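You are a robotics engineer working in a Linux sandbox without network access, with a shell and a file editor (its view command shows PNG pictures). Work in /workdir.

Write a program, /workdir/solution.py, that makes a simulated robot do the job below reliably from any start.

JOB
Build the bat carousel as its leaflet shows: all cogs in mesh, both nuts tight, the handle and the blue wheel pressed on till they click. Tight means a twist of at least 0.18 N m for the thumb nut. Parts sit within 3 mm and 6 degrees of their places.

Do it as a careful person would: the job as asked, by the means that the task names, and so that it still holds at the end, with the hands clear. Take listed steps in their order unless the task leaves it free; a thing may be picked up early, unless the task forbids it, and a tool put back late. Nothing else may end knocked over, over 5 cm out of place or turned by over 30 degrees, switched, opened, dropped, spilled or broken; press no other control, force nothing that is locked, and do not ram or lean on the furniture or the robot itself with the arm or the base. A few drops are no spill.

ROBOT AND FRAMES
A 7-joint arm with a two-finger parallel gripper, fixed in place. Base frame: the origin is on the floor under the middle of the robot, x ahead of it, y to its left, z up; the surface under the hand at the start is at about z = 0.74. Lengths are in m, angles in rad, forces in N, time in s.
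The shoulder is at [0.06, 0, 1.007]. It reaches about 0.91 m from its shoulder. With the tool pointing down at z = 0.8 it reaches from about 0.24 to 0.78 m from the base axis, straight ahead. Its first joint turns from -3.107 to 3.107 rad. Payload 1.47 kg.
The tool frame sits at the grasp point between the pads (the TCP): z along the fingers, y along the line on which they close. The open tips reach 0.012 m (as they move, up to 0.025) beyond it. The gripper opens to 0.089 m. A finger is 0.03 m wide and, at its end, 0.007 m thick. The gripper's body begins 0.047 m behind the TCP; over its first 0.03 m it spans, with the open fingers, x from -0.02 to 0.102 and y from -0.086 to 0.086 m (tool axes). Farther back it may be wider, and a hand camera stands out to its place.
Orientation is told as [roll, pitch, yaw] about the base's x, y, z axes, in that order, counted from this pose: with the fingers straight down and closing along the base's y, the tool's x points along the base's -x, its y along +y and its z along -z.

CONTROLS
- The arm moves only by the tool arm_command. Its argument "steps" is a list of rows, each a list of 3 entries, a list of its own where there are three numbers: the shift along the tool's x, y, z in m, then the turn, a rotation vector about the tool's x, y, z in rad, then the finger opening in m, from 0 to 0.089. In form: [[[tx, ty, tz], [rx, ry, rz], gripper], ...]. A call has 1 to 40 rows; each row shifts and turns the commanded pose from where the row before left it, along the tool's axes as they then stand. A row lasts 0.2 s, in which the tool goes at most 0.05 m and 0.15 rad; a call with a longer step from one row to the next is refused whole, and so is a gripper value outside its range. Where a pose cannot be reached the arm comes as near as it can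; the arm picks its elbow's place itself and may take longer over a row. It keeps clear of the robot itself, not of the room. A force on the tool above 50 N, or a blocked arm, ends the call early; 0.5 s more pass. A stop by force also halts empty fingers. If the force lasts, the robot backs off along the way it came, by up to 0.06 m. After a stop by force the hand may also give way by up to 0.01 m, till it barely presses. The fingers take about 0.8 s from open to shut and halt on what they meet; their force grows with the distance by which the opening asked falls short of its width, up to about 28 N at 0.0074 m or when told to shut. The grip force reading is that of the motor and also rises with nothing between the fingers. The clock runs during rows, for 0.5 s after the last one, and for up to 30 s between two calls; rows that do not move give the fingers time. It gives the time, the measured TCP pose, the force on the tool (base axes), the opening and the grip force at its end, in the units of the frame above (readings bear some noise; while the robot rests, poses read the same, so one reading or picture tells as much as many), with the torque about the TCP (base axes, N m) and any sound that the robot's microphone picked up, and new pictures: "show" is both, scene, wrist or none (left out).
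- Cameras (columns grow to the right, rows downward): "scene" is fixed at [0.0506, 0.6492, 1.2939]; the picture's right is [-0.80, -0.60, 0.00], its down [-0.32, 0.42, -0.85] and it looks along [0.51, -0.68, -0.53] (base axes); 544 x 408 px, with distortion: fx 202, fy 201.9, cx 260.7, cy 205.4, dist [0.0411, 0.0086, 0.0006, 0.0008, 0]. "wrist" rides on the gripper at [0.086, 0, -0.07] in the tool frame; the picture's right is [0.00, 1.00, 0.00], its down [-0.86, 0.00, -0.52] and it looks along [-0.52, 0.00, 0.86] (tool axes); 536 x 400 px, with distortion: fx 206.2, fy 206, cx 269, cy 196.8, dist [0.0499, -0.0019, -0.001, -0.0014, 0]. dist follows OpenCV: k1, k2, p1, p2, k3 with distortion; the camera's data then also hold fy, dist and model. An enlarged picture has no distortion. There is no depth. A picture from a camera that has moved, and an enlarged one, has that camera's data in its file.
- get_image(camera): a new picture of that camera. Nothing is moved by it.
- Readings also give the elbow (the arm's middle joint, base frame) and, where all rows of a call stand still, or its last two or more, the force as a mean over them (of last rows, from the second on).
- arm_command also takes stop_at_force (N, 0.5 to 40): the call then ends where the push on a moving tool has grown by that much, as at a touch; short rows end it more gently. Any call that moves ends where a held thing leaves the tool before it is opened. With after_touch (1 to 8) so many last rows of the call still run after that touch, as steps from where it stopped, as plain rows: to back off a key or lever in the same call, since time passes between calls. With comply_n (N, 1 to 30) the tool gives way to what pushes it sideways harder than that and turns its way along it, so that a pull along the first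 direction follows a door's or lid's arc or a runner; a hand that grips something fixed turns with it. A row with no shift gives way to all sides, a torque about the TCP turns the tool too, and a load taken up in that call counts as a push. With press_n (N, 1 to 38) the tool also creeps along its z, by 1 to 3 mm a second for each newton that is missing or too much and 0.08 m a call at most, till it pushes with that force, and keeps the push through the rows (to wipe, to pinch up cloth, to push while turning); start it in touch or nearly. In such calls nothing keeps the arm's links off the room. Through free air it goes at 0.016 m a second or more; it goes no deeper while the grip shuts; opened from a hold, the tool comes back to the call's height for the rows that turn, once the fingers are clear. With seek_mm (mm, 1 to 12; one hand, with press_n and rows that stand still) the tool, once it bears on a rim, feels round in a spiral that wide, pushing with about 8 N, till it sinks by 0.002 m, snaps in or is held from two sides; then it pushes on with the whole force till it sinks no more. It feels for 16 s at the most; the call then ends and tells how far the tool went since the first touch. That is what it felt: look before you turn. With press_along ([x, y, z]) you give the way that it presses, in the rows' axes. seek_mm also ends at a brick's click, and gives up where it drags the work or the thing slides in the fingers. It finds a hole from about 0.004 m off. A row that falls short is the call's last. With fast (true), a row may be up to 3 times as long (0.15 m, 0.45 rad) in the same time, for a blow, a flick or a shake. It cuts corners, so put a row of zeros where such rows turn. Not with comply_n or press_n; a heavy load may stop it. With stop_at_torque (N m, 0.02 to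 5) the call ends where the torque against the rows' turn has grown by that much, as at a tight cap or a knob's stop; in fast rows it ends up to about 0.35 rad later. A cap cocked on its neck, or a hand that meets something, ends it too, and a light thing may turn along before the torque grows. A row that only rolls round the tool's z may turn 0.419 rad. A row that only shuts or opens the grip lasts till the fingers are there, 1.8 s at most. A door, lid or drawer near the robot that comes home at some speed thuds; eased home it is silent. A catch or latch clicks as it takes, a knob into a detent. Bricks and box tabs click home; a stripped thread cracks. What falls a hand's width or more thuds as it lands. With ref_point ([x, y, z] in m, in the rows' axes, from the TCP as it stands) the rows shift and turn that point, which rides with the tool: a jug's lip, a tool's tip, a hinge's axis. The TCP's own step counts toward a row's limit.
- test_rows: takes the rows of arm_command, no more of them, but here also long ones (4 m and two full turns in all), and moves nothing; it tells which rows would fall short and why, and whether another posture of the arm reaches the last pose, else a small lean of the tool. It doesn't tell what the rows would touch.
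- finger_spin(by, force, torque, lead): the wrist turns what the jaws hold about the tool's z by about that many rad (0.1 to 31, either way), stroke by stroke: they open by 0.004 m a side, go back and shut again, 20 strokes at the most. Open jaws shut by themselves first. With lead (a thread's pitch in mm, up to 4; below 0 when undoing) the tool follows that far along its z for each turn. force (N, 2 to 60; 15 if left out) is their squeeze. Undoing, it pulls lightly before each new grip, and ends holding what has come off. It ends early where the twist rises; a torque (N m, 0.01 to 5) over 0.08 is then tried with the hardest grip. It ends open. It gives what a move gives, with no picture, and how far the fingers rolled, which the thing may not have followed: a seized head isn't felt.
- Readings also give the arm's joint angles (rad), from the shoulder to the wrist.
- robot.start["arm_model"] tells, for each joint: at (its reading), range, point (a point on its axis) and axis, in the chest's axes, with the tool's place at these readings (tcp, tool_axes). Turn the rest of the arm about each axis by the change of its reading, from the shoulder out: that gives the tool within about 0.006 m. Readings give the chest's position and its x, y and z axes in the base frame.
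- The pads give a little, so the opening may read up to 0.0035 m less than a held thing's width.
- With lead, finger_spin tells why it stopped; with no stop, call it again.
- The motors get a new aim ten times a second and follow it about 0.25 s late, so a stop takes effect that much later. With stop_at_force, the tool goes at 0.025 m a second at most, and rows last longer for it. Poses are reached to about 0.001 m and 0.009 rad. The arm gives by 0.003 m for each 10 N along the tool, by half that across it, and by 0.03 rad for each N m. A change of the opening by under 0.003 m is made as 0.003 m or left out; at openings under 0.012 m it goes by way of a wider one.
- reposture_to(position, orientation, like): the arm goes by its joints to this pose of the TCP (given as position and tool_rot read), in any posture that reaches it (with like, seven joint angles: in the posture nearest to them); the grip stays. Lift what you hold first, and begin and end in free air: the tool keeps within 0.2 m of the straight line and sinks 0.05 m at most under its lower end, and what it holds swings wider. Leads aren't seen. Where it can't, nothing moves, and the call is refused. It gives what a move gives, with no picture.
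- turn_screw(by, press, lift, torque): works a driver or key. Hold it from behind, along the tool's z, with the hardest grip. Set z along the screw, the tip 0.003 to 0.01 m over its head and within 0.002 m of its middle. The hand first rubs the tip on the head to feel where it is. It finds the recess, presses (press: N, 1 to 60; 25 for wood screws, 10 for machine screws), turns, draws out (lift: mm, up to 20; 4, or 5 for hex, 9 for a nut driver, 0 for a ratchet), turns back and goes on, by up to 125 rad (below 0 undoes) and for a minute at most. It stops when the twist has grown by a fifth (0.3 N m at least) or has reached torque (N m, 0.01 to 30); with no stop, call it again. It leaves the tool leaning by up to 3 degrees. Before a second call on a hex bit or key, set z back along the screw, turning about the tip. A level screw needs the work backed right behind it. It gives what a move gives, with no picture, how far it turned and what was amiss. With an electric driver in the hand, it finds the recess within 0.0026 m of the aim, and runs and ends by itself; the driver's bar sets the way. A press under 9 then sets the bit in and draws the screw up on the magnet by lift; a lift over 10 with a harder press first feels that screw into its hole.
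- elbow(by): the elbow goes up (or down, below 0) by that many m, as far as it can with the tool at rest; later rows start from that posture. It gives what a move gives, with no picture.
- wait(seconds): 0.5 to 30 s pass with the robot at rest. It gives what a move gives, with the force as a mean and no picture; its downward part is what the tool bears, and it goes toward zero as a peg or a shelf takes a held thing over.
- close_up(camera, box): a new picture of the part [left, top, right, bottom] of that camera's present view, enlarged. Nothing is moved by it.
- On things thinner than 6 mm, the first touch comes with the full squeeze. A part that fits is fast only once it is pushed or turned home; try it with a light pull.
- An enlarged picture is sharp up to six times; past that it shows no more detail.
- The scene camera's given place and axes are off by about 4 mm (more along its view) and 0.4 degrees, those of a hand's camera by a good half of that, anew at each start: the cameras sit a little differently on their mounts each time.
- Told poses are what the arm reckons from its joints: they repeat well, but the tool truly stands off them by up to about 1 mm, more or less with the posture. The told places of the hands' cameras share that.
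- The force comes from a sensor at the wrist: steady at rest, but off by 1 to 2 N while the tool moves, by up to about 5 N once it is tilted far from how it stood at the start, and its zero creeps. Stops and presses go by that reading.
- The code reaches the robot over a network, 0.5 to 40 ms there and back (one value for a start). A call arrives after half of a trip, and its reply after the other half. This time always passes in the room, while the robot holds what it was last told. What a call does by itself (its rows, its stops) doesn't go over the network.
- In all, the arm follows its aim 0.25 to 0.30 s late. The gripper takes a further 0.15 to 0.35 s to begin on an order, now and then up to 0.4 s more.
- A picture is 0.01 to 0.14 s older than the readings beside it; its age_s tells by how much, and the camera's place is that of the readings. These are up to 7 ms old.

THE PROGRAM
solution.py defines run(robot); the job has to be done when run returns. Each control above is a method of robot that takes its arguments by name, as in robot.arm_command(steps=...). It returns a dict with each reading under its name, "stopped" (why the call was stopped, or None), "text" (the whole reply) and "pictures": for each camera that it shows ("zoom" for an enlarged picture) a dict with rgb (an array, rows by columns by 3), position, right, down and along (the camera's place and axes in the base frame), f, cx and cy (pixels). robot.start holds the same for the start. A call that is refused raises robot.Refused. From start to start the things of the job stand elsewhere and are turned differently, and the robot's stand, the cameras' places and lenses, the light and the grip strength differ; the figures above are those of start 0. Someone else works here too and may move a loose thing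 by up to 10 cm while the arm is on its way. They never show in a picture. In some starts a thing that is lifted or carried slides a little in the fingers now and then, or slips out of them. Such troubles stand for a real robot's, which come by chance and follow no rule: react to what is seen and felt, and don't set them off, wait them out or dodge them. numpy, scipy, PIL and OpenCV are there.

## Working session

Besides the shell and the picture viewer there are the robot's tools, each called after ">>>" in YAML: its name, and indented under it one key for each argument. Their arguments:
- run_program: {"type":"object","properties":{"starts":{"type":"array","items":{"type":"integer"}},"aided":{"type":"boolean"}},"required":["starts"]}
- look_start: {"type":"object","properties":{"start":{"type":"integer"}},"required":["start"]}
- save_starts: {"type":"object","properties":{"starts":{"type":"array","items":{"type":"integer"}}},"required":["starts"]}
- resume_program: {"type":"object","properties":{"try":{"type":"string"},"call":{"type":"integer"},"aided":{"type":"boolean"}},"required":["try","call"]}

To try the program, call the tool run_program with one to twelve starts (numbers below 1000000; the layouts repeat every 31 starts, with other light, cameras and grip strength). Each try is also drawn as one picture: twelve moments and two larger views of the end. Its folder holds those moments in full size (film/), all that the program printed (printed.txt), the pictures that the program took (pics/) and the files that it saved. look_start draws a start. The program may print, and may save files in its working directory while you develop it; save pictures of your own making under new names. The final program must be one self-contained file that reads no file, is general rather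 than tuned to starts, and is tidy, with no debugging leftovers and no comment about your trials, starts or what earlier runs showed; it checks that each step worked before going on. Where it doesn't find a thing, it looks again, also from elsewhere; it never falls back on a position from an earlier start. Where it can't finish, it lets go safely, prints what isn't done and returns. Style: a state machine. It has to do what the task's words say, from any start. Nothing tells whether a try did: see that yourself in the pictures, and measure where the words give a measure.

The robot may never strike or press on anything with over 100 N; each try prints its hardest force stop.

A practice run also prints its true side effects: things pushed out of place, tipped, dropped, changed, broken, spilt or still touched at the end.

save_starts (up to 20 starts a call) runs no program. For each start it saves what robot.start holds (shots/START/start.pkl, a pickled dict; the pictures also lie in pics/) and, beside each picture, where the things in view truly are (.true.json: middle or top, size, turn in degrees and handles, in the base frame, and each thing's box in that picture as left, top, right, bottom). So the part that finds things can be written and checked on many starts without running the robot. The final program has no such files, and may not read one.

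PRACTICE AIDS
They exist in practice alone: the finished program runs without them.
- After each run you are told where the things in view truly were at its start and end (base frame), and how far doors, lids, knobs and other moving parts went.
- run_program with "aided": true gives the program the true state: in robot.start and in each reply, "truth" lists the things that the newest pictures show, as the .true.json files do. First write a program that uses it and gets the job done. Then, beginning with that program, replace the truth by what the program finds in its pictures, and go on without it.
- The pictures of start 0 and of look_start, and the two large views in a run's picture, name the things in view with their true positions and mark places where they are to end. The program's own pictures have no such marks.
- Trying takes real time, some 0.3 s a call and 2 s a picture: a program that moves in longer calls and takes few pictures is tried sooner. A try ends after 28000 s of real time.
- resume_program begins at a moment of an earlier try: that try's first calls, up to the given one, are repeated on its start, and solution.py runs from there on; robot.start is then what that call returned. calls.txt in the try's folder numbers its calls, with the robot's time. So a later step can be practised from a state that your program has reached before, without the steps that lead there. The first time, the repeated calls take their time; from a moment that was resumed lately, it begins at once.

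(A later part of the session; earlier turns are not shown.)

View /workdir/runs/036_start205/film.png

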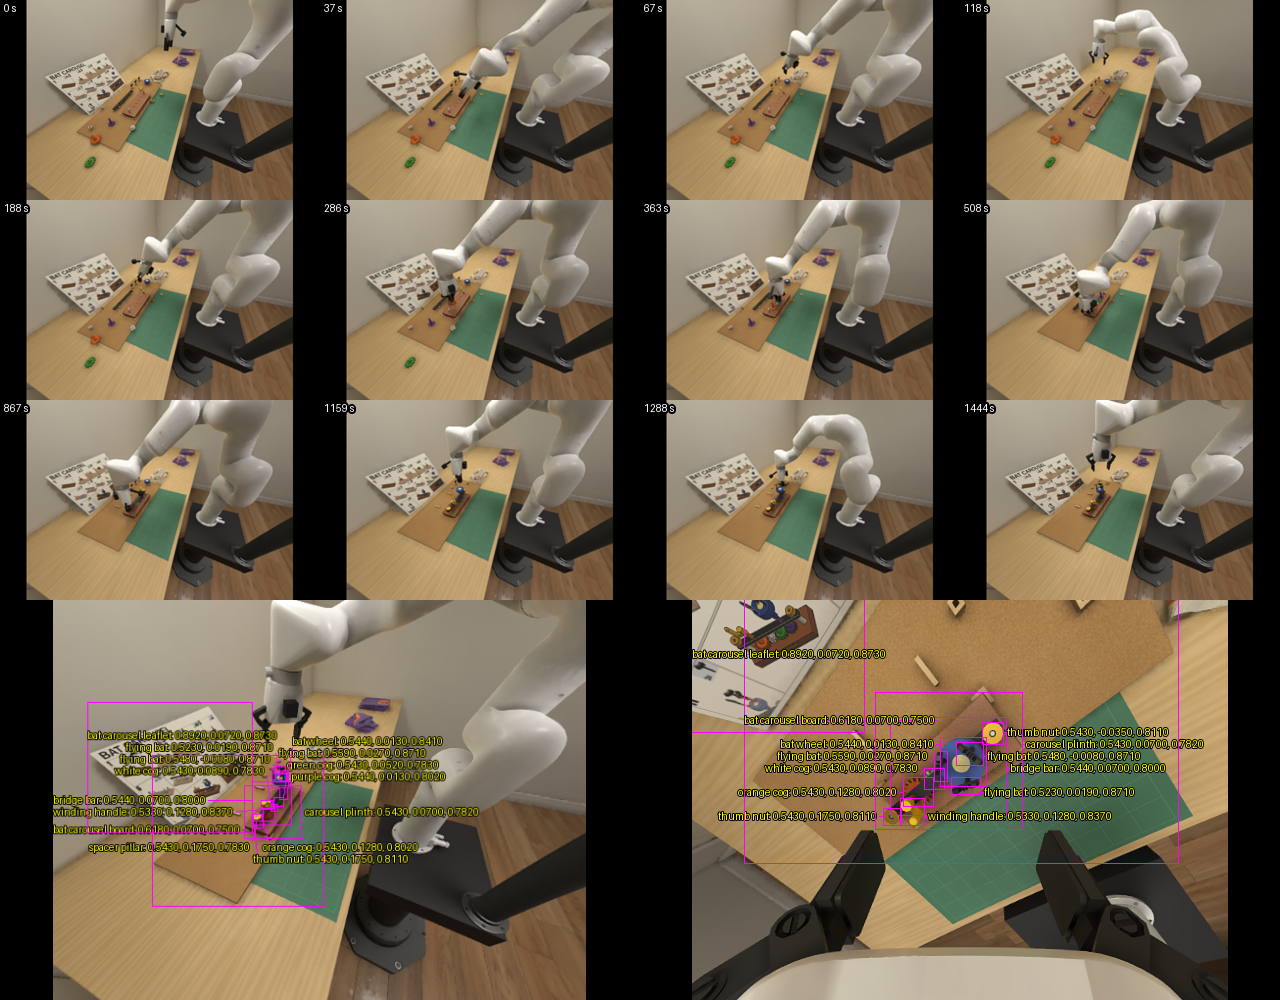

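```bash
cd /workdir && cmp solution.py final_v1.py && echo same && python3 -m py_compile solution.py && wc -l solution.py && grep -nE "open\(|pickle|truth|np\.load|imread|imwrite" solution.py | head; ls runs | tail -15; for d in runs/036_*; do echo "== $d"; cat $d/printed.txt | head -30; done
```

```text
same
2152 solution.py
033_start146
034_start146
035_start117
036_start200
036_start201
036_start202
036_start203
036_start204
036_start205
036_start206
036_start207
036_start208
036_start209
036_start210
036_start211
== runs/036_start200
The carousel is built.
== runs/036_start201
set_down: stopped in row 8: the held thing left the tool; the commanded pose is now the measured one
The carousel is built.
== runs/036_start202
pick: the fingers missed the white cog
The carousel is built.
== runs/036_start203
put_on: the bat doesn't go onto its seat
The carousel is built.
== runs/036_start204
The carousel is built.
== runs/036_start205
put_on: stopped in row 6: the held thing left the tool; the commanded pose is now the measured one
put_on: stopped in row 12: the held thing left the tool; the commanded pose is now the measured one
pick: the bat has slipped out
set_down: stopped in row 11: the held thing left the tool; the commanded pose is now the measured one
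The carousel is built.
== runs/036_start206
put_on: the spacer sits badly in the fingers
put_on: the spacer sits badly in the fingers
The carousel is built.
== runs/036_start207
pick: the bridge has slipped out
put_on: stopped in row 11: the held thing left the tool; the commanded pose is now the measured one
The carousel is built.
== runs/036_start208
put_on: stopped in row 7: the held thing left the tool; the commanded pose is now the measured one
The carousel is built.
== runs/036_start209
The carousel is built.
== runs/036_start210
pick: the fingers met something on their way to the spacer
pick: the fingers met something on their way to the spacer
The carousel is built.
== runs/036_start211
put_on: the nut has slipped out
The carousel is built.
```

>>> run_program:
  starts: [212,213,214,215,216,217,218,219,220,221,222,223]
  aided: false

```text
start 212: the program ran to its end; ended at 1283 s after 467 calls; force stops 0; side effects: none; picture: runs/037_start212/film.png
truly, at the start (base frame, m): orange cog middle [0.606, 0.411, 0.777], turned 64.0 degrees; white cog middle [0.489, 0.263, 0.76], turned -45.0 degrees; green cog middle [0.487, 0.38, 0.76], turned 149.0 degrees; purple cog middle [0.722, 0.094, 0.779], turned 5.0 degrees; spacer pillar middle [0.712, 0.428, 0.748], turned 0.0 degrees; spacer pillar middle [0.749, 0.033, 0.761], turned -19.0 degrees; bridge bar middle [0.668, 0.07, 0.763], turned -90.0 degrees; flying bat middle [0.693, -0.09, 0.772], turned -90.0 degrees; flying bat middle [0.693, -0.156, 0.772], turned -90.0 degrees; flying bat middle [0.693, -0.222, 0.772], turned -90.0 degrees; thumb nut middle [0.415, 0.165, 0.747], turned 35.0 degrees; thumb nut middle [0.459, 0.075, 0.749], turned -161.0 degrees; winding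 handle middle [0.728, -0.03, 0.757], turned -83.0 degrees; bat wheel middle [0.759, -0.208, 0.768], turned 179.0 degrees; carousel plinth middle [0.543, 0.07, 0.782], turned -90.0 degrees; bat carousel board middle [0.618, 0.07, 0.75], turned -90.0 degrees
truly, at the end (base frame, m): orange cog middle [0.543, 0.128, 0.802], turned 0.0 degrees; white cog middle [0.544, 0.088, 0.783], turned -36.0 degrees; green cog middle [0.543, 0.052, 0.783], turned 116.0 degrees; purple cog middle [0.544, 0.012, 0.802], turned 19.0 degrees; spacer pillar middle [0.544, 0.175, 0.783], turned 144.0 degrees; spacer pillar middle [0.543, -0.035, 0.783], turned -103.0 degrees; bridge bar middle [0.544, 0.07, 0.8], turned -90.0 degrees; flying bat middle [0.55, -0.008, 0.871], turned 18.0 degrees; flying bat middle [0.558, 0.028, 0.871], turned -41.0 degrees; flying bat middle [0.522, 0.017, 0.871], turned 79.0 degrees; thumb nut middle [0.543, -0.035, 0.811], turned 7.0 degrees; thumb nut middle [0.543, 0.175, 0.811], turned -159.0 degrees; winding handle middle [0.543, 0.138, 0.837], turned -90.0 degrees; bat wheel middle [0.544, 0.012, 0.841], turned -161.0 degrees; carousel plinth middle [0.543, 0.07, 0.782], turned -90.0 degrees; bat carousel board middle [0.618, 0.07, 0.75], turned -90.0 degrees
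pick: the handle has slipped out
The carousel is built.

start 213: the program ran to its end; ended at 1214 s after 426 calls; force stops 0; side effects: none; picture: runs/037_start213/film.png
truly, at the start (base frame, m): orange cog middle [0.76, 0.293, 0.779], turned 22.0 degrees; white cog middle [0.395, -0.047, 0.751], turned 50.0 degrees; green cog middle [0.482, 0.312, 0.757], turned 86.0 degrees; purple cog middle [0.751, 0.054, 0.779], turned -157.0 degrees; spacer pillar middle [0.621, 0.221, 0.761], turned -114.0 degrees; spacer pillar middle [0.752, -0.154, 0.761], turned 128.0 degrees; bridge bar middle [0.668, -0.03, 0.763], turned -90.0 degrees; flying bat middle [0.693, -0.19, 0.772], turned -90.0 degrees; flying bat middle [0.693, -0.256, 0.772], turned -90.0 degrees; flying bat middle [0.693, -0.322, 0.772], turned -90.0 degrees; thumb nut middle [0.359, -0.2, 0.747], turned -19.0 degrees; thumb nut middle [0.529, -0.319, 0.756], turned 119.0 degrees; winding handle middle [0.734, -0.039, 0.757], turned 173.0 degrees; bat wheel middle [0.598, -0.31, 0.768], turned -90.0 degrees; carousel plinth middle [0.543, -0.03, 0.782], turned -90.0 degrees; bat carousel board middle [0.618, -0.03, 0.75], turned -90.0 degrees
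truly, at the end (base frame, m): orange cog middle [0.543, 0.028, 0.802], turned 1.0 degrees; white cog middle [0.542, -0.012, 0.783], turned 72.0 degrees; green cog middle [0.543, -0.048, 0.783], turned 41.0 degrees; purple cog middle [0.542, -0.088, 0.802], turned 161.0 degrees; spacer pillar middle [0.542, -0.135, 0.783], turned -166.0 degrees; bridge bar middle [0.542, -0.03, 0.8], turned -90.0 degrees; flying bat middle [0.538, -0.066, 0.871], turned 10.0 degrees; flying bat middle [0.526, -0.101, 0.871], turned -49.0 degrees; flying bat middle [0.563, -0.095, 0.871], turned 71.0 degrees; thumb nut middle [0.542, -0.135, 0.811], turned -8.0 degrees; thumb nut middle [0.542, 0.075, 0.811], turned 161.0 degrees; winding handle middle [0.533, 0.027, 0.837], turned 1.0 degrees; bat wheel middle [0.542, -0.088, 0.841], turned -109.0 degrees; carousel plinth middle [0.542, -0.03, 0.782], turned -90.0 degrees; bat carousel board middle [0.617, -0.03, 0.75], turned -90.0 degrees; bat carousel leaflet middle [0.895, -0.028, 0.873], turned -92.0 degrees
The carousel is built.

start 214: the program ran to its end; ended at 1369 s after 504 calls; force stops 0; side effects: none; picture: runs/037_start214/film.png
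truly, at the start (base frame, m): orange cog middle [0.691, 0.247, 0.779], turned 81.0 degrees; white cog middle [0.397, -0.035, 0.751], turned 155.0 degrees; green cog middle [0.546, 0.315, 0.756], turned -107.0 degrees; purple cog middle [0.725, 0.037, 0.779], turned 161.0 degrees; spacer pillar middle [0.766, 0.257, 0.761], turned -46.0 degrees; spacer pillar middle [0.584, 0.178, 0.761], turned -164.0 degrees; bridge bar middle [0.668, -0.03, 0.763], turned -90.0 degrees; flying bat middle [0.693, -0.19, 0.772], turned -90.0 degrees; flying bat middle [0.693, -0.256, 0.772], turned -90.0 degrees; flying bat middle [0.693, -0.322, 0.772], turned -90.0 degrees; thumb nut middle [0.498, -0.245, 0.756], turned 43.0 degrees; thumb nut middle [0.495, -0.312, 0.756], turned -64.0 degrees; winding handle middle [0.614, -0.184, 0.757], turned -146.0 degrees; bat wheel middle [0.644, -0.309, 0.768], turned -79.0 degrees; carousel plinth middle [0.543, -0.03, 0.782], turned -90.0 degrees; bat carousel board middle [0.618, -0.03, 0.75], turned -90.0 degrees
truly, at the end (base frame, m): orange cog middle [0.544, 0.028, 0.802], turned 90.0 degrees; white cog middle [0.543, -0.012, 0.783], turned 108.0 degrees; green cog middle [0.544, -0.048, 0.783], turned 143.0 degrees; purple cog middle [0.543, -0.087, 0.802], turned 133.0 degrees; spacer pillar middle [0.544, 0.075, 0.783], turned -22.0 degrees; bridge bar middle [0.544, -0.03, 0.8], turned -90.0 degrees; flying bat middle [0.55, -0.067, 0.871], turned -17.0 degrees; flying bat middle [0.558, -0.103, 0.871], turned 43.0 degrees; flying bat middle [0.522, -0.092, 0.871], turned -77.0 degrees; thumb nut middle [0.544, 0.075, 0.811], turned -27.0 degrees; thumb nut middle [0.544, -0.135, 0.811], turned -45.0 degrees; winding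 handle middle [0.534, 0.028, 0.837], turned 0.0 degrees; bat wheel middle [0.543, -0.087, 0.841], turned -137.0 degrees; carousel plinth middle [0.544, -0.03, 0.782], turned -90.0 degrees; bat carousel board middle [0.618, -0.03, 0.75], turned -90.0 degrees; bat carousel leaflet middle [0.888, -0.03, 0.873], turned -90.0 degrees
The carousel is built.

start 215: the program ran to its end; ended at 1235 s after 434 calls; force stops 0; side effects: none; picture: runs/037_start215/film.png
truly, at the start (base frame, m): orange cog middle [0.716, 0.376, 0.779], turned 91.0 degrees; white cog middle [0.429, 0.195, 0.751], turned -49.0 degrees; green cog middle [0.521, 0.439, 0.76], turned 55.0 degrees; purple cog middle [0.695, 0.308, 0.779], turned -72.0 degrees; spacer pillar middle [0.632, 0.447, 0.761], turned 97.0 degrees; spacer pillar middle [0.715, 0.129, 0.761], turned 173.0 degrees; bridge bar middle [0.668, 0.12, 0.763], turned -90.0 degrees; flying bat middle [0.693, -0.04, 0.772], turned -90.0 degrees; flying bat middle [0.693, -0.106, 0.772], turned -90.0 degrees; flying bat middle [0.693, -0.172, 0.772], turned -90.0 degrees; thumb nut middle [0.417, 0.095, 0.747], turned -120.0 degrees; thumb nut middle [0.362, -0.101, 0.747], turned -70.0 degrees; winding handle middle [0.664, -0.081, 0.757], turned -169.0 degrees; bat wheel middle [0.574, -0.155, 0.768], turned 180.0 degrees; carousel plinth middle [0.543, 0.12, 0.782], turned -90.0 degrees; bat carousel board middle [0.618, 0.12, 0.75], turned -90.0 degrees
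truly, at the end (base frame, m): orange cog middle [0.544, 0.177, 0.802], turned 89.0 degrees; white cog middle [0.544, 0.138, 0.783], turned -35.0 degrees; green cog middle [0.544, 0.102, 0.783], turned 13.0 degrees; purple cog middle [0.544, 0.062, 0.802], turned -102.0 degrees; spacer pillar middle [0.544, 0.015, 0.783], turned -171.0 degrees; bridge bar middle [0.544, 0.119, 0.8], turned -90.0 degrees; flying bat middle [0.54, 0.041, 0.871], turned -11.0 degrees; flying bat middle [0.528, 0.076, 0.871], turned 48.0 degrees; flying bat middle [0.564, 0.069, 0.871], turned -71.0 degrees; thumb nut middle [0.544, 0.015, 0.811], turned -145.0 degrees; thumb nut middle [0.544, 0.225, 0.811], turned -58.0 degrees; winding handle middle [0.544, 0.187, 0.837], turned -91.0 degrees; bat wheel middle [0.544, 0.062, 0.841], turned 168.0 degrees; carousel plinth middle [0.544, 0.12, 0.782], turned -90.0 degrees; bat carousel board middle [0.618, 0.12, 0.75], turned -90.0 degrees; bat carousel leaflet middle [0.893, 0.2, 0.873], turned -91.0 degrees
The carousel is built.

start 216: the program ran to its end; ended at 1240 s after 447 calls; force stops 0; side effects: none; picture: runs/037_start216/film.png
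truly, at the start (base frame, m): orange cog middle [0.677, 0.316, 0.776], turned -86.0 degrees; white cog middle [0.338, 0.053, 0.751], turned 58.0 degrees; green cog middle [0.537, 0.283, 0.76], turned 145.0 degrees; purple cog middle [0.738, -0.117, 0.779], turned 73.0 degrees; spacer pillar middle [0.719, 0.194, 0.761], turned 5.0 degrees; spacer pillar middle [0.631, 0.09, 0.761], turned 158.0 degrees; bridge bar middle [0.668, -0.03, 0.763], turned -90.0 degrees; flying bat middle [0.693, -0.19, 0.772], turned -90.0 degrees; flying bat middle [0.693, -0.256, 0.772], turned -90.0 degrees; flying bat middle [0.693, -0.322, 0.772], turned -90.0 degrees; thumb nut middle [0.384, -0.05, 0.747], turned 2.0 degrees; thumb nut middle [0.331, -0.218, 0.747], turned -62.0 degrees; winding handle middle [0.727, -0.22, 0.757], turned -73.0 degrees; bat wheel middle [0.598, -0.31, 0.768], turned -90.0 degrees; carousel plinth middle [0.543, -0.03, 0.782], turned -90.0 degrees; bat carousel board middle [0.618, -0.03, 0.75], turned -90.0 degrees
truly, at the end (base frame, m): orange cog middle [0.544, 0.028, 0.802], turned -180.0 degrees; white cog middle [0.543, -0.011, 0.783], turned -7.0 degrees; green cog middle [0.544, -0.047, 0.783], turned 49.0 degrees; purple cog middle [0.544, -0.087, 0.802], turned 91.0 degrees; spacer pillar middle [0.544, -0.135, 0.783], turned 113.0 degrees; bridge bar middle [0.544, -0.03, 0.8], turned -90.0 degrees; flying bat middle [0.544, -0.109, 0.871], turned 1.0 degrees; flying bat middle [0.562, -0.076, 0.871], turned -60.0 degrees; flying bat middle [0.526, -0.076, 0.871], turned 61.0 degrees; thumb nut middle [0.544, -0.134, 0.811], turned -5.0 degrees; thumb nut middle [0.544, 0.076, 0.811], turned -23.0 degrees; winding handle middle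 [0.534, 0.028, 0.837], turned 0.0 degrees; bat wheel middle [0.544, -0.087, 0.841], turned -179.0 degrees; carousel plinth middle [0.544, -0.029, 0.782], turned -90.0 degrees; bat carousel board middle [0.618, -0.03, 0.75], turned -90.0 degrees; bat carousel leaflet middle [0.885, 0.013, 0.873], turned -91.0 degrees
The carousel is built.

start 217: the program ran to its end; ended at 1258 s after 454 calls; force stops 0; side effects: none; picture: runs/037_start217/film.png
truly, at the start (base frame, m): orange cog middle [0.683, 0.315, 0.776], turned 32.0 degrees; white cog middle [0.381, 0.181, 0.751], turned -121.0 degrees; green cog middle [0.497, 0.354, 0.751], turned -109.0 degrees; purple cog middle [0.74, -0.011, 0.779], turned 132.0 degrees; spacer pillar middle [0.738, 0.233, 0.761], turned -136.0 degrees; spacer pillar middle [0.714, 0.046, 0.761], turned 85.0 degrees; bridge bar middle [0.668, -0.03, 0.763], turned -90.0 degrees; flying bat middle [0.693, -0.19, 0.772], turned -90.0 degrees; flying bat middle [0.693, -0.256, 0.772], turned -90.0 degrees; flying bat middle [0.693, -0.322, 0.772], turned -90.0 degrees; thumb nut middle [0.483, -0.342, 0.756], turned -102.0 degrees; thumb nut middle [0.46, -0.215, 0.751], turned 88.0 degrees; winding handle middle [0.751, -0.173, 0.757], turned 3.0 degrees; bat wheel middle [0.564, -0.258, 0.768], turned -70.0 degrees
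truly, at the end (base frame, m): orange cog middle [0.544, 0.027, 0.802], turned 0.0 degrees; white cog middle [0.543, -0.012, 0.783], turned -179.0 degrees; green cog middle [0.544, -0.048, 0.783], turned -140.0 degrees; purple cog middle [0.544, -0.088, 0.802], turned 135.0 degrees; spacer pillar middle [0.544, -0.135, 0.783], turned 24.0 degrees; bridge bar middle [0.543, -0.03, 0.8], turned -90.0 degrees; flying bat middle [0.549, -0.067, 0.871], turned -14.0 degrees; flying bat middle [0.559, -0.103, 0.871], turned 46.0 degrees; flying bat middle [0.523, -0.094, 0.871], turned -75.0 degrees; thumb nut middle [0.543, 0.075, 0.811], turned -65.0 degrees; thumb nut middle [0.544, -0.135, 0.811], turned 82.0 degrees; winding handle middle [0.533, 0.027, 0.837], turned 0.0 degrees; bat wheel middle [0.543, -0.088, 0.841], turned -135.0 degrees; carousel plinth middle [0.543, -0.03, 0.782], turned -90.0 degrees; bat carousel board middle [0.618, -0.03, 0.75], turned -90.0 degrees; bat carousel leaflet middle [0.898, -0.032, 0.873], turned -90.0 degrees
The carousel is built.

start 218: the program ran to its end; ended at 1218 s after 445 calls; force stops 0; side effects: none; picture: runs/037_start218/film.png
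truly, at the start (base frame, m): orange cog middle [0.755, 0.397, 0.779], turned -137.0 degrees; white cog middle [0.402, 0.135, 0.751], turned 93.0 degrees; green cog middle [0.527, 0.412, 0.757], turned 172.0 degrees; purple cog middle [0.721, 0.094, 0.779], turned 147.0 degrees; spacer pillar middle [0.673, 0.355, 0.761], turned -46.0 degrees; spacer pillar middle [0.587, 0.229, 0.761], turned -139.0 degrees; bridge bar middle [0.668, 0.07, 0.763], turned -90.0 degrees; flying bat middle [0.693, -0.09, 0.772], turned -90.0 degrees; flying bat middle [0.693, -0.156, 0.772], turned -90.0 degrees; flying bat middle [0.693, -0.222, 0.772], turned -90.0 degrees; thumb nut middle [0.458, -0.075, 0.75], turned 100.0 degrees; thumb nut middle [0.474, -0.151, 0.756], turned 42.0 degrees; winding handle middle [0.725, 0.018, 0.757], turned -17.0 degrees; bat wheel middle [0.598, -0.21, 0.768], turned -90.0 degrees; carousel plinth middle [0.543, 0.07, 0.782], turned -90.0 degrees
truly, at the end (base frame, m): orange cog middle [0.543, 0.128, 0.802], turned -91.0 degrees; white cog middle [0.543, 0.088, 0.783], turned 108.0 degrees; green cog middle [0.544, 0.052, 0.783], turned -139.0 degrees; purple cog middle [0.544, 0.012, 0.802], turned 134.0 degrees; spacer pillar middle [0.543, 0.175, 0.783], turned -9.0 degrees; spacer pillar middle [0.544, -0.035, 0.783], turned 131.0 degrees; bridge bar middle [0.544, 0.07, 0.8], turned -90.0 degrees; flying bat middle [0.55, 0.033, 0.871], turned -15.0 degrees; flying bat middle [0.559, -0.003, 0.871], turned 44.0 degrees; flying bat middle [0.523, 0.007, 0.871], turned -76.0 degrees; thumb nut middle [0.544, -0.035, 0.811], turned -146.0 degrees; thumb nut middle [0.543, 0.175, 0.811], turned 45.0 degrees; winding handle middle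 [0.533, 0.128, 0.837], turned -1.0 degrees; bat wheel middle [0.544, 0.012, 0.841], turned -136.0 degrees; carousel plinth middle [0.543, 0.07, 0.782], turned -90.0 degrees; bat carousel board middle [0.618, 0.07, 0.75], turned -90.0 degrees
put_on: stopped in row 5: the held thing left the tool; the commanded pose is now the measured one
The carousel is built.

start 219: the program ran to its end; ended at 1241 s after 438 calls; force stops 0; side effects: none; picture: runs/037_start219/film.png
truly, at the start (base frame, m): orange cog middle [0.666, 0.399, 0.779], turned -30.0 degrees; white cog middle [0.471, 0.268, 0.76], turned 164.0 degrees; green cog middle [0.518, 0.383, 0.76], turned -28.0 degrees; purple cog middle [0.739, -0.024, 0.779], turned 71.0 degrees; spacer pillar middle [0.722, 0.338, 0.761], turned -70.0 degrees; spacer pillar middle [0.669, 0.283, 0.761], turned 31.0 degrees; bridge bar middle [0.668, 0.07, 0.763], turned -90.0 degrees; flying bat middle [0.693, -0.09, 0.772], turned -90.0 degrees; flying bat middle [0.693, -0.156, 0.772], turned -90.0 degrees; flying bat middle [0.693, -0.222, 0.772], turned -90.0 degrees; thumb nut middle [0.425, -0.028, 0.747], turned 120.0 degrees; thumb nut middle [0.338, -0.003, 0.747], turned -106.0 degrees; winding handle middle [0.607, -0.089, 0.757], turned -96.0 degrees; bat wheel middle [0.598, -0.21, 0.768], turned -90.0 degrees; carousel plinth middle [0.543, 0.07, 0.782], turned -90.0 degrees; bat carousel board middle [0.618, 0.07, 0.75], turned -90.0 degrees
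truly, at the end (base frame, m): orange cog middle [0.544, 0.128, 0.802], turned -90.0 degrees; white cog middle [0.543, 0.088, 0.783], turned 108.0 degrees; green cog middle [0.543, 0.052, 0.783], turned -64.0 degrees; purple cog middle [0.543, 0.012, 0.802], turned 75.0 degrees; spacer pillar middle [0.543, 0.175, 0.783], turned -32.0 degrees; bridge bar middle [0.543, 0.07, 0.8], turned -90.0 degrees; flying bat middle [0.537, 0.033, 0.871], turned 15.0 degrees; flying bat middle [0.528, -0.003, 0.871], turned -46.0 degrees; flying bat middle [0.564, 0.007, 0.871], turned 75.0 degrees; thumb nut middle [0.543, -0.035, 0.811], turned 115.0 degrees; thumb nut middle [0.543, 0.175, 0.811], turned -124.0 degrees; winding handle middle [0.533, 0.128, 0.837], turned 0.0 degrees; bat wheel middle [0.543, 0.012, 0.841], turned -105.0 degrees; carousel plinth middle [0.543, 0.07, 0.782], turned -90.0 degrees; bat carousel board middle [0.618, 0.07, 0.75], turned -90.0 degrees; bat carousel leaflet middle [0.892, -0.007, 0.873], turned -90.0 degrees
The carousel is built.

start 220: the program ran to its end; ended at 1207 s after 446 calls; force stops 0; side effects: none; picture: runs/037_start220/film.png
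truly, at the start (base frame, m): orange cog middle [0.645, 0.393, 0.779], turned 44.0 degrees; white cog middle [0.392, 0.025, 0.751], turned 135.0 degrees; green cog middle [0.449, 0.458, 0.751], turned 91.0 degrees; purple cog middle [0.683, 0.24, 0.779], turned 81.0 degrees; spacer pillar middle [0.753, 0.293, 0.761], turned -94.0 degrees; spacer pillar middle [0.747, 0.185, 0.761], turned 96.0 degrees; bridge bar middle [0.668, 0.07, 0.763], turned -90.0 degrees; flying bat middle [0.693, -0.09, 0.772], turned -90.0 degrees; flying bat middle [0.693, -0.156, 0.772], turned -90.0 degrees; flying bat middle [0.693, -0.222, 0.772], turned -90.0 degrees; thumb nut middle [0.313, -0.094, 0.747], turned 34.0 degrees; thumb nut middle [0.499, -0.149, 0.756], turned -147.0 degrees; winding handle middle [0.712, 0.071, 0.757], turned -90.0 degrees; bat wheel middle [0.595, -0.186, 0.768], turned -81.0 degrees; carousel plinth middle [0.543, 0.07, 0.782], turned -90.0 degrees; bat carousel board middle [0.618, 0.07, 0.75], turned -90.0 degrees
truly, at the end (base frame, m): orange cog middle [0.543, 0.127, 0.802], turned 0.0 degrees; white cog middle [0.543, 0.088, 0.783], turned 177.0 degrees; green cog middle [0.543, 0.052, 0.783], turned 44.0 degrees; purple cog middle [0.543, 0.012, 0.802], turned 67.0 degrees; spacer pillar middle [0.543, 0.175, 0.783], turned -130.0 degrees; bridge bar middle [0.543, 0.07, 0.8], turned -90.0 degrees; flying bat middle [0.541, 0.033, 0.871], turned 7.0 degrees; flying bat middle [0.526, -0.001, 0.871], turned -53.0 degrees; flying bat middle [0.563, 0.003, 0.871], turned 67.0 degrees; thumb nut middle [0.543, 0.175, 0.811], turned 45.0 degrees; thumb nut middle [0.543, -0.035, 0.811], turned -155.0 degrees; winding handle middle [0.543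, 0.137, 0.837], turned -90.0 degrees; bat wheel middle [0.543, 0.012, 0.841], turned -113.0 degrees; carousel plinth middle [0.543, 0.07, 0.782], turned -90.0 degrees; bat carousel board middle [0.618, 0.07, 0.75], turned -90.0 degrees; bat carousel leaflet middle [0.893, 0.06, 0.873], turned -88.0 degrees
The carousel is built.

start 221: the program ran to its end; ended at 1302 s after 476 calls; force stops 0; side effects: none; picture: runs/037_start221/film.png
truly, at the start (base frame, m): orange cog middle [0.636, 0.309, 0.779], turned -93.0 degrees; white cog middle [0.348, 0.117, 0.751], turned 106.0 degrees; green cog middle [0.414, 0.294, 0.751], turned -41.0 degrees; purple cog middle [0.755, -0.003, 0.779], turned -99.0 degrees; spacer pillar middle [0.688, 0.298, 0.761], turned 71.0 degrees; spacer pillar middle [0.746, 0.176, 0.761], turned -95.0 degrees; bridge bar middle [0.668, 0.02, 0.763], turned -90.0 degrees; flying bat middle [0.693, -0.14, 0.772], turned -90.0 degrees; flying bat middle [0.693, -0.206, 0.772], turned -90.0 degrees; flying bat middle [0.693, -0.272, 0.772], turned -90.0 degrees; thumb nut middle [0.458, 0.043, 0.749], turned -154.0 degrees; thumb nut middle [0.411, -0.05, 0.747], turned -128.0 degrees; winding handle middle [0.622, -0.193, 0.757], turned -127.0 degrees; bat wheel middle [0.789, -0.296, 0.759], turned -110.0 degrees; carousel plinth middle [0.543, 0.02, 0.782], turned -90.0 degrees; bat carousel board middle [0.618, 0.02, 0.75], turned -90.0 degrees
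truly, at the end (base frame, m): orange cog middle [0.543, 0.077, 0.802], turned -91.0 degrees; white cog middle [0.542, 0.038, 0.783], turned 107.0 degrees; green cog middle [0.543, 0.001, 0.783], turned -11.0 degrees; purple cog middle [0.543, -0.038, 0.802], turned -76.0 degrees; spacer pillar middle [0.543, -0.085, 0.783], turned -170.0 degrees; bridge bar middle [0.543, 0.019, 0.8], turned -90.0 degrees; flying bat middle [0.548, -0.059, 0.871], turned 14.0 degrees; flying bat middle [0.559, -0.023, 0.871], turned -46.0 degrees; flying bat middle [0.522, -0.032, 0.871], turned 74.0 degrees; thumb nut middle [0.543, 0.125, 0.811], turned 164.0 degrees; thumb nut middle [0.542, -0.085, 0.811], turned -167.0 degrees; winding handle middle [0.543, 0.087, 0.837], turned -91.0 degrees; bat wheel middle [0.543, -0.038, 0.841], turned -166.0 degrees; carousel plinth middle [0.543, 0.02, 0.782], turned -90.0 degrees; bat carousel board middle [0.618, 0.02, 0.75], turned -90.0 degrees; bat carousel leaflet middle [0.895, 0.019, 0.873], turned -90.0 degrees
The carousel is built.

start 222: the program ran to its end; ended at 1172 s after 396 calls; force stops 0; side effects: none; picture: runs/037_start222/film.png
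truly, at the start (base frame, m): orange cog middle [0.671, 0.285, 0.779], turned -29.0 degrees; white cog middle [0.559, 0.139, 0.76], turned -46.0 degrees; green cog middle [0.478, 0.344, 0.751], turned 156.0 degrees; purple cog middle [0.66, 0.17, 0.779], turned 34.0 degrees; spacer pillar middle [0.754, 0.217, 0.761], turned 146.0 degrees; spacer pillar middle [0.761, -0.063, 0.761], turned 19.0 degrees; bridge bar middle [0.668, -0.03, 0.763], turned -90.0 degrees; flying bat middle [0.693, -0.19, 0.772], turned -90.0 degrees; flying bat middle [0.693, -0.256, 0.772], turned -90.0 degrees; flying bat middle [0.693, -0.322, 0.772], turned -90.0 degrees; thumb nut middle [0.424, -0.023, 0.747], turned 10.0 degrees; thumb nut middle [0.417, -0.115, 0.747], turned 124.0 degrees; winding handle middle [0.612, -0.196, 0.757], turned -91.0 degrees; bat wheel middle [0.624, -0.282, 0.768], turned -90.0 degrees; tea towel middle [0.548, -0.503, 0.76], its own corners [[0.542, -0.635, 0.741], [0.608, -0.521, 0.742], [0.491, -0.398, 0.741], [0.521, -0.587, 0.759]], 23% lying open; carousel plinth middle [0.543, -0.03, 0.782], turned -90.0 degrees
truly, at the end (base frame, m): orange cog middle [0.542, 0.027, 0.804], turned -92.0 degrees; white cog middle [0.542, -0.013, 0.786], turned -36.0 degrees; green cog middle [0.542, -0.05, 0.787], turned 116.0 degrees; purple cog middle [0.542, -0.089, 0.807], turned 15.0 degrees; spacer pillar middle [0.542, -0.136, 0.79], turned 129.0 degrees; spacer pillar middle [0.542, 0.073, 0.784], turned 135.0 degrees; bridge bar middle [0.541, -0.032, 0.803], turned -90.0 degrees; flying bat middle [0.692, -0.19, 0.772], turned -90.0 degrees; thumb nut middle [0.542, -0.136, 0.817], turned 0.0 degrees; thumb nut middle [0.417, -0.115,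 0.747], turned 124.0 degrees; winding handle middle [0.611, -0.196, 0.757], turned -91.0 degrees; bat wheel middle [0.623, -0.282, 0.768], turned -91.0 degrees; carousel plinth middle [0.542, -0.032, 0.786], turned -90.0 degrees; bat carousel board middle [0.617, -0.03, 0.75], turned -90.0 degrees; bat carousel leaflet middle [0.898, 0.01, 0.873], turned -90.0 degrees; tea towel middle [0.548, -0.503, 0.76], its own corners [[0.542, -0.635, 0.741], [0.608, -0.521, 0.742], [0.491, -0.398, 0.741], [0.521, -0.587, 0.759]], 23% lying open
Not done: nut, nut, handle, wheel, bat, bat, bat

start 223: the program ran to its end; ended at 1368 s after 505 calls; force stops 0; side effects: none; picture: runs/037_start223/film.png
truly, at the start (base frame, m): orange cog middle [0.618, 0.389, 0.779], turned 47.0 degrees; white cog middle [0.366, 0.171, 0.751], turned 9.0 degrees; green cog middle [0.495, 0.412, 0.757], turned -14.0 degrees; purple cog middle [0.691, 0.26, 0.779], turned -41.0 degrees; spacer pillar middle [0.705, 0.397, 0.761], turned -107.0 degrees; spacer pillar middle [0.627, 0.206, 0.761], turned 71.0 degrees; bridge bar middle [0.668, 0.07, 0.763], turned -90.0 degrees; flying bat middle [0.693, -0.09, 0.772], turned -90.0 degrees; flying bat middle [0.693, -0.156, 0.772], turned -90.0 degrees; flying bat middle [0.693, -0.222, 0.772], turned -90.0 degrees; thumb nut middle [0.418, 0.01, 0.747], turned 107.0 degrees; thumb nut middle [0.361, -0.181, 0.747], turned -125.0 degrees; winding handle middle [0.751, 0.073, 0.757], turned -156.0 degrees; bat wheel middle [0.626, -0.201, 0.768], turned 155.0 degrees
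truly, at the end (base frame, m): orange cog middle [0.544, 0.128, 0.802], turned 0.0 degrees; white cog middle [0.544, 0.089, 0.783], turned -38.0 degrees; green cog middle [0.544, 0.052, 0.783], turned -67.0 degrees; purple cog middle [0.544, 0.013, 0.802], turned -73.0 degrees; spacer pillar middle [0.544, -0.034, 0.783], turned 13.0 degrees; bridge bar middle [0.544, 0.071, 0.8], turned -90.0 degrees; flying bat middle [0.548, 0.034, 0.871], turned -12.0 degrees; flying bat middle [0.56, -0.002, 0.871], turned 47.0 degrees; flying bat middle [0.523, 0.007, 0.871], turned -73.0 degrees; thumb nut middle [0.544, 0.176, 0.811], turned -168.0 degrees; thumb nut middle [0.543, -0.034, 0.811], turned -122.0 degrees; winding handle middle [0.544, 0.139, 0.837], turned -90.0 degrees; bat wheel middle [0.544, 0.013, 0.841], turned 107.0 degrees; carousel plinth middle [0.544, 0.071, 0.782], turned -90.0 degrees; bat carousel board middle [0.618, 0.07, 0.75], turned -90.0 degrees; bat carousel leaflet middle [0.896, -0.016, 0.873], turned -91.0 degrees
put_on: stopped in row 6: the held thing left the tool; the commanded pose is now the measured one
pick: the fingers missed the nut
The carousel is built.
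```

View /workdir/runs/037_start222/film.png

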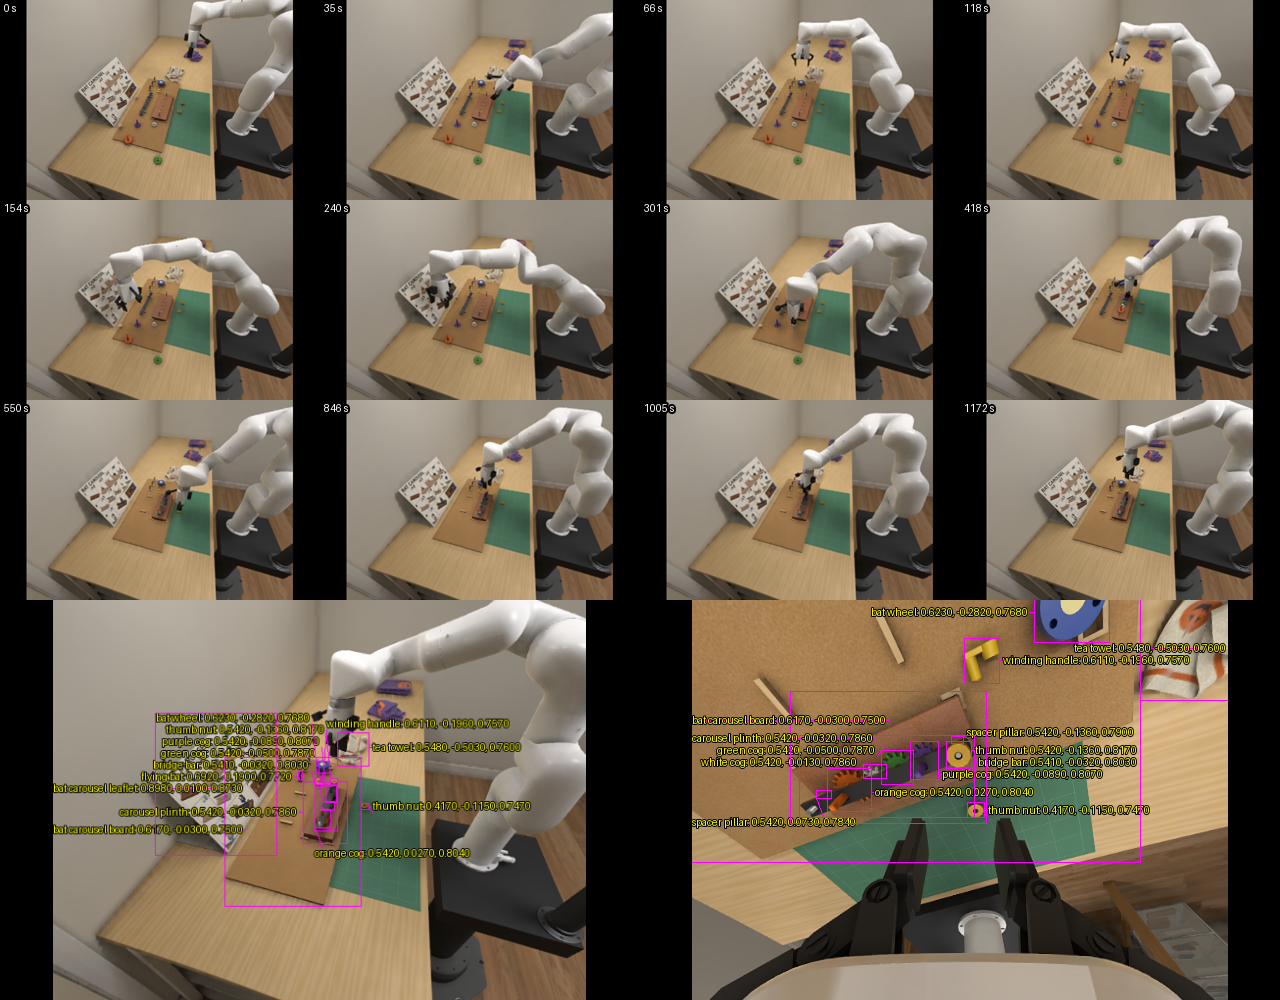

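```bash
cd /workdir && cat runs/037_start222/printed.txt; ls runs/037_start222 runs/037_start222/film; wc -l runs/037_start222/calls.txt; tail -130 runs/037_start222/calls.txt | cut -c1-220; wc -l src/*
```

```text
Not done: nut, nut, handle, wheel, bat, bat, bat
runs/037_start222:
calls.txt
film
film.png
pics
printed.txt
solution.py

runs/037_start222/film:
00_0s.png
01_35s.png
02_66s.png
03_118s.png
04_154s.png
05_240s.png
06_301s.png
07_418s.png
08_550s.png
09_846s.png
10_1005s.png
11_1172s.png
396 runs/037_start222/calls.txt
267 767.4 s arm_command
268 770.5 s arm_command
269 772.1 s arm_command
270 773.4 s arm_command
271 775.1 s arm_command
272 775.1 s close_up
273 776.5 s arm_command
274 776.5 s close_up
275 776.7 s close_up
276 779.0 s arm_command
277 779.8 s arm_command
278 781.9 s arm_command
279 783.0 s arm_command
280 785.1 s arm_command
281 785.1 s close_up
282 786.5 s arm_command
283 788.1 s arm_command
284 791.0 s arm_command
285 803.6 s finger_spin
286 805.7 s arm_command
287 805.7 s close_up
288 807.0 s arm_command
289 808.6 s arm_command
290 811.7 s arm_command
291 823.6 s finger_spin
292 825.8 s arm_command
293 825.8 s close_up
294 827.1 s arm_command
295 828.6 s arm_command
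296 831.5 s arm_command
297 843.8 s finger_spin
298 845.9 s arm_command
299 845.9 s close_up
300 847.2 s arm_command
301 848.7 s arm_command
302 851.9 s arm_command
303 863.8 s finger_spin
304 865.9 s arm_command
305 865.9 s close_up
306 867.2 s arm_command
307 868.7 s arm_command
308 871.6 s arm_command
309 884.0 s finger_spin
310 886.1 s arm_command
311 886.1 s close_up
312 887.4 s arm_command
313 888.9 s arm_command
314 892.1 s arm_command
315 904.3 s finger_spin
316 906.5 s arm_command
317 906.5 s close_up
318 908.0 s arm_command
319 909.5 s arm_command
320 912.6 s arm_command
321 924.6 s finger_spin
322 926.7 s arm_command
323 926.7 s close_up
324 928.1 s arm_command
325 929.6 s arm_command
326 932.7 s arm_command
327 944.7 s finger_spin
328 946.8 s arm_command
329 946.8 s close_up
330 948.2 s arm_command
331 949.7 s arm_command
332 952.6 s arm_command
333 964.7 s finger_spin
334 966.8 s arm_command
335 966.8 s close_up
336 968.1 s arm_command
337 969.7 s arm_command
338 972.6 s arm_command
339 985.0 s finger_spin
340 987.2 s arm_command
341 987.2 s close_up
342 988.5 s arm_command
343 990.0 s arm_command
344 993.2 s arm_command
345 1005.1 s finger_spin
346 1007.3 s arm_command
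347 1007.3 s close_up
348 1008.6 s arm_command
349 1010.1 s arm_command
350 1013.0 s arm_command
351 1025.3 s finger_spin
352 1027.5 s arm_command
353 1027.5 s close_up
354 1028.8 s arm_command
355 1030.3 s arm_command
356 1033.3 s arm_command
357 1045.5 s finger_spin
358 1047.6 s arm_command
359 1047.6 s close_up
360 1049.1 s arm_command
361 1050.6 s arm_command
362 1053.8 s arm_command
363 1066.0 s finger_spin
364 1068.2 s arm_command
365 1068.2 s close_up
366 1070.0 s arm_command
367 1071.5 s arm_command
368 1074.5 s arm_command
369 1086.8 s finger_spin
370 1089.0 s arm_command
371 1089.0 s close_up
372 1090.5 s arm_command
373 1092.0 s arm_command
374 1094.9 s arm_command
375 1107.6 s finger_spin
376 1109.7 s arm_command
377 1109.7 s close_up
378 1111.0 s arm_command
379 1112.6 s arm_command
380 1115.7 s arm_command
381 1127.5 s finger_spin
382 1129.6 s arm_command
383 1129.6 s close_up
384 1131.1 s arm_command
385 1132.6 s arm_command
386 1135.7 s arm_command
387 1147.5 s finger_spin
388 1149.7 s arm_command
389 1149.7 s close_up
390 1151.2 s arm_command
391 1152.7 s arm_command
392 1155.7 s arm_command
393 1167.7 s finger_spin
394 1169.8 s arm_command
395 1169.8 s close_up
396 1171.9 s arm_command
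   194 src/10_geom.py
   123 src/15_models.py
   182 src/20_arm.py
   128 src/25_world.py
   214 src/30_vision.py
   251 src/35_plan.py
   218 src/40_eye.py
   214 src/50_scout.py
   121 src/60_seats.py
   513 src/70_job.py
  2158 total
```

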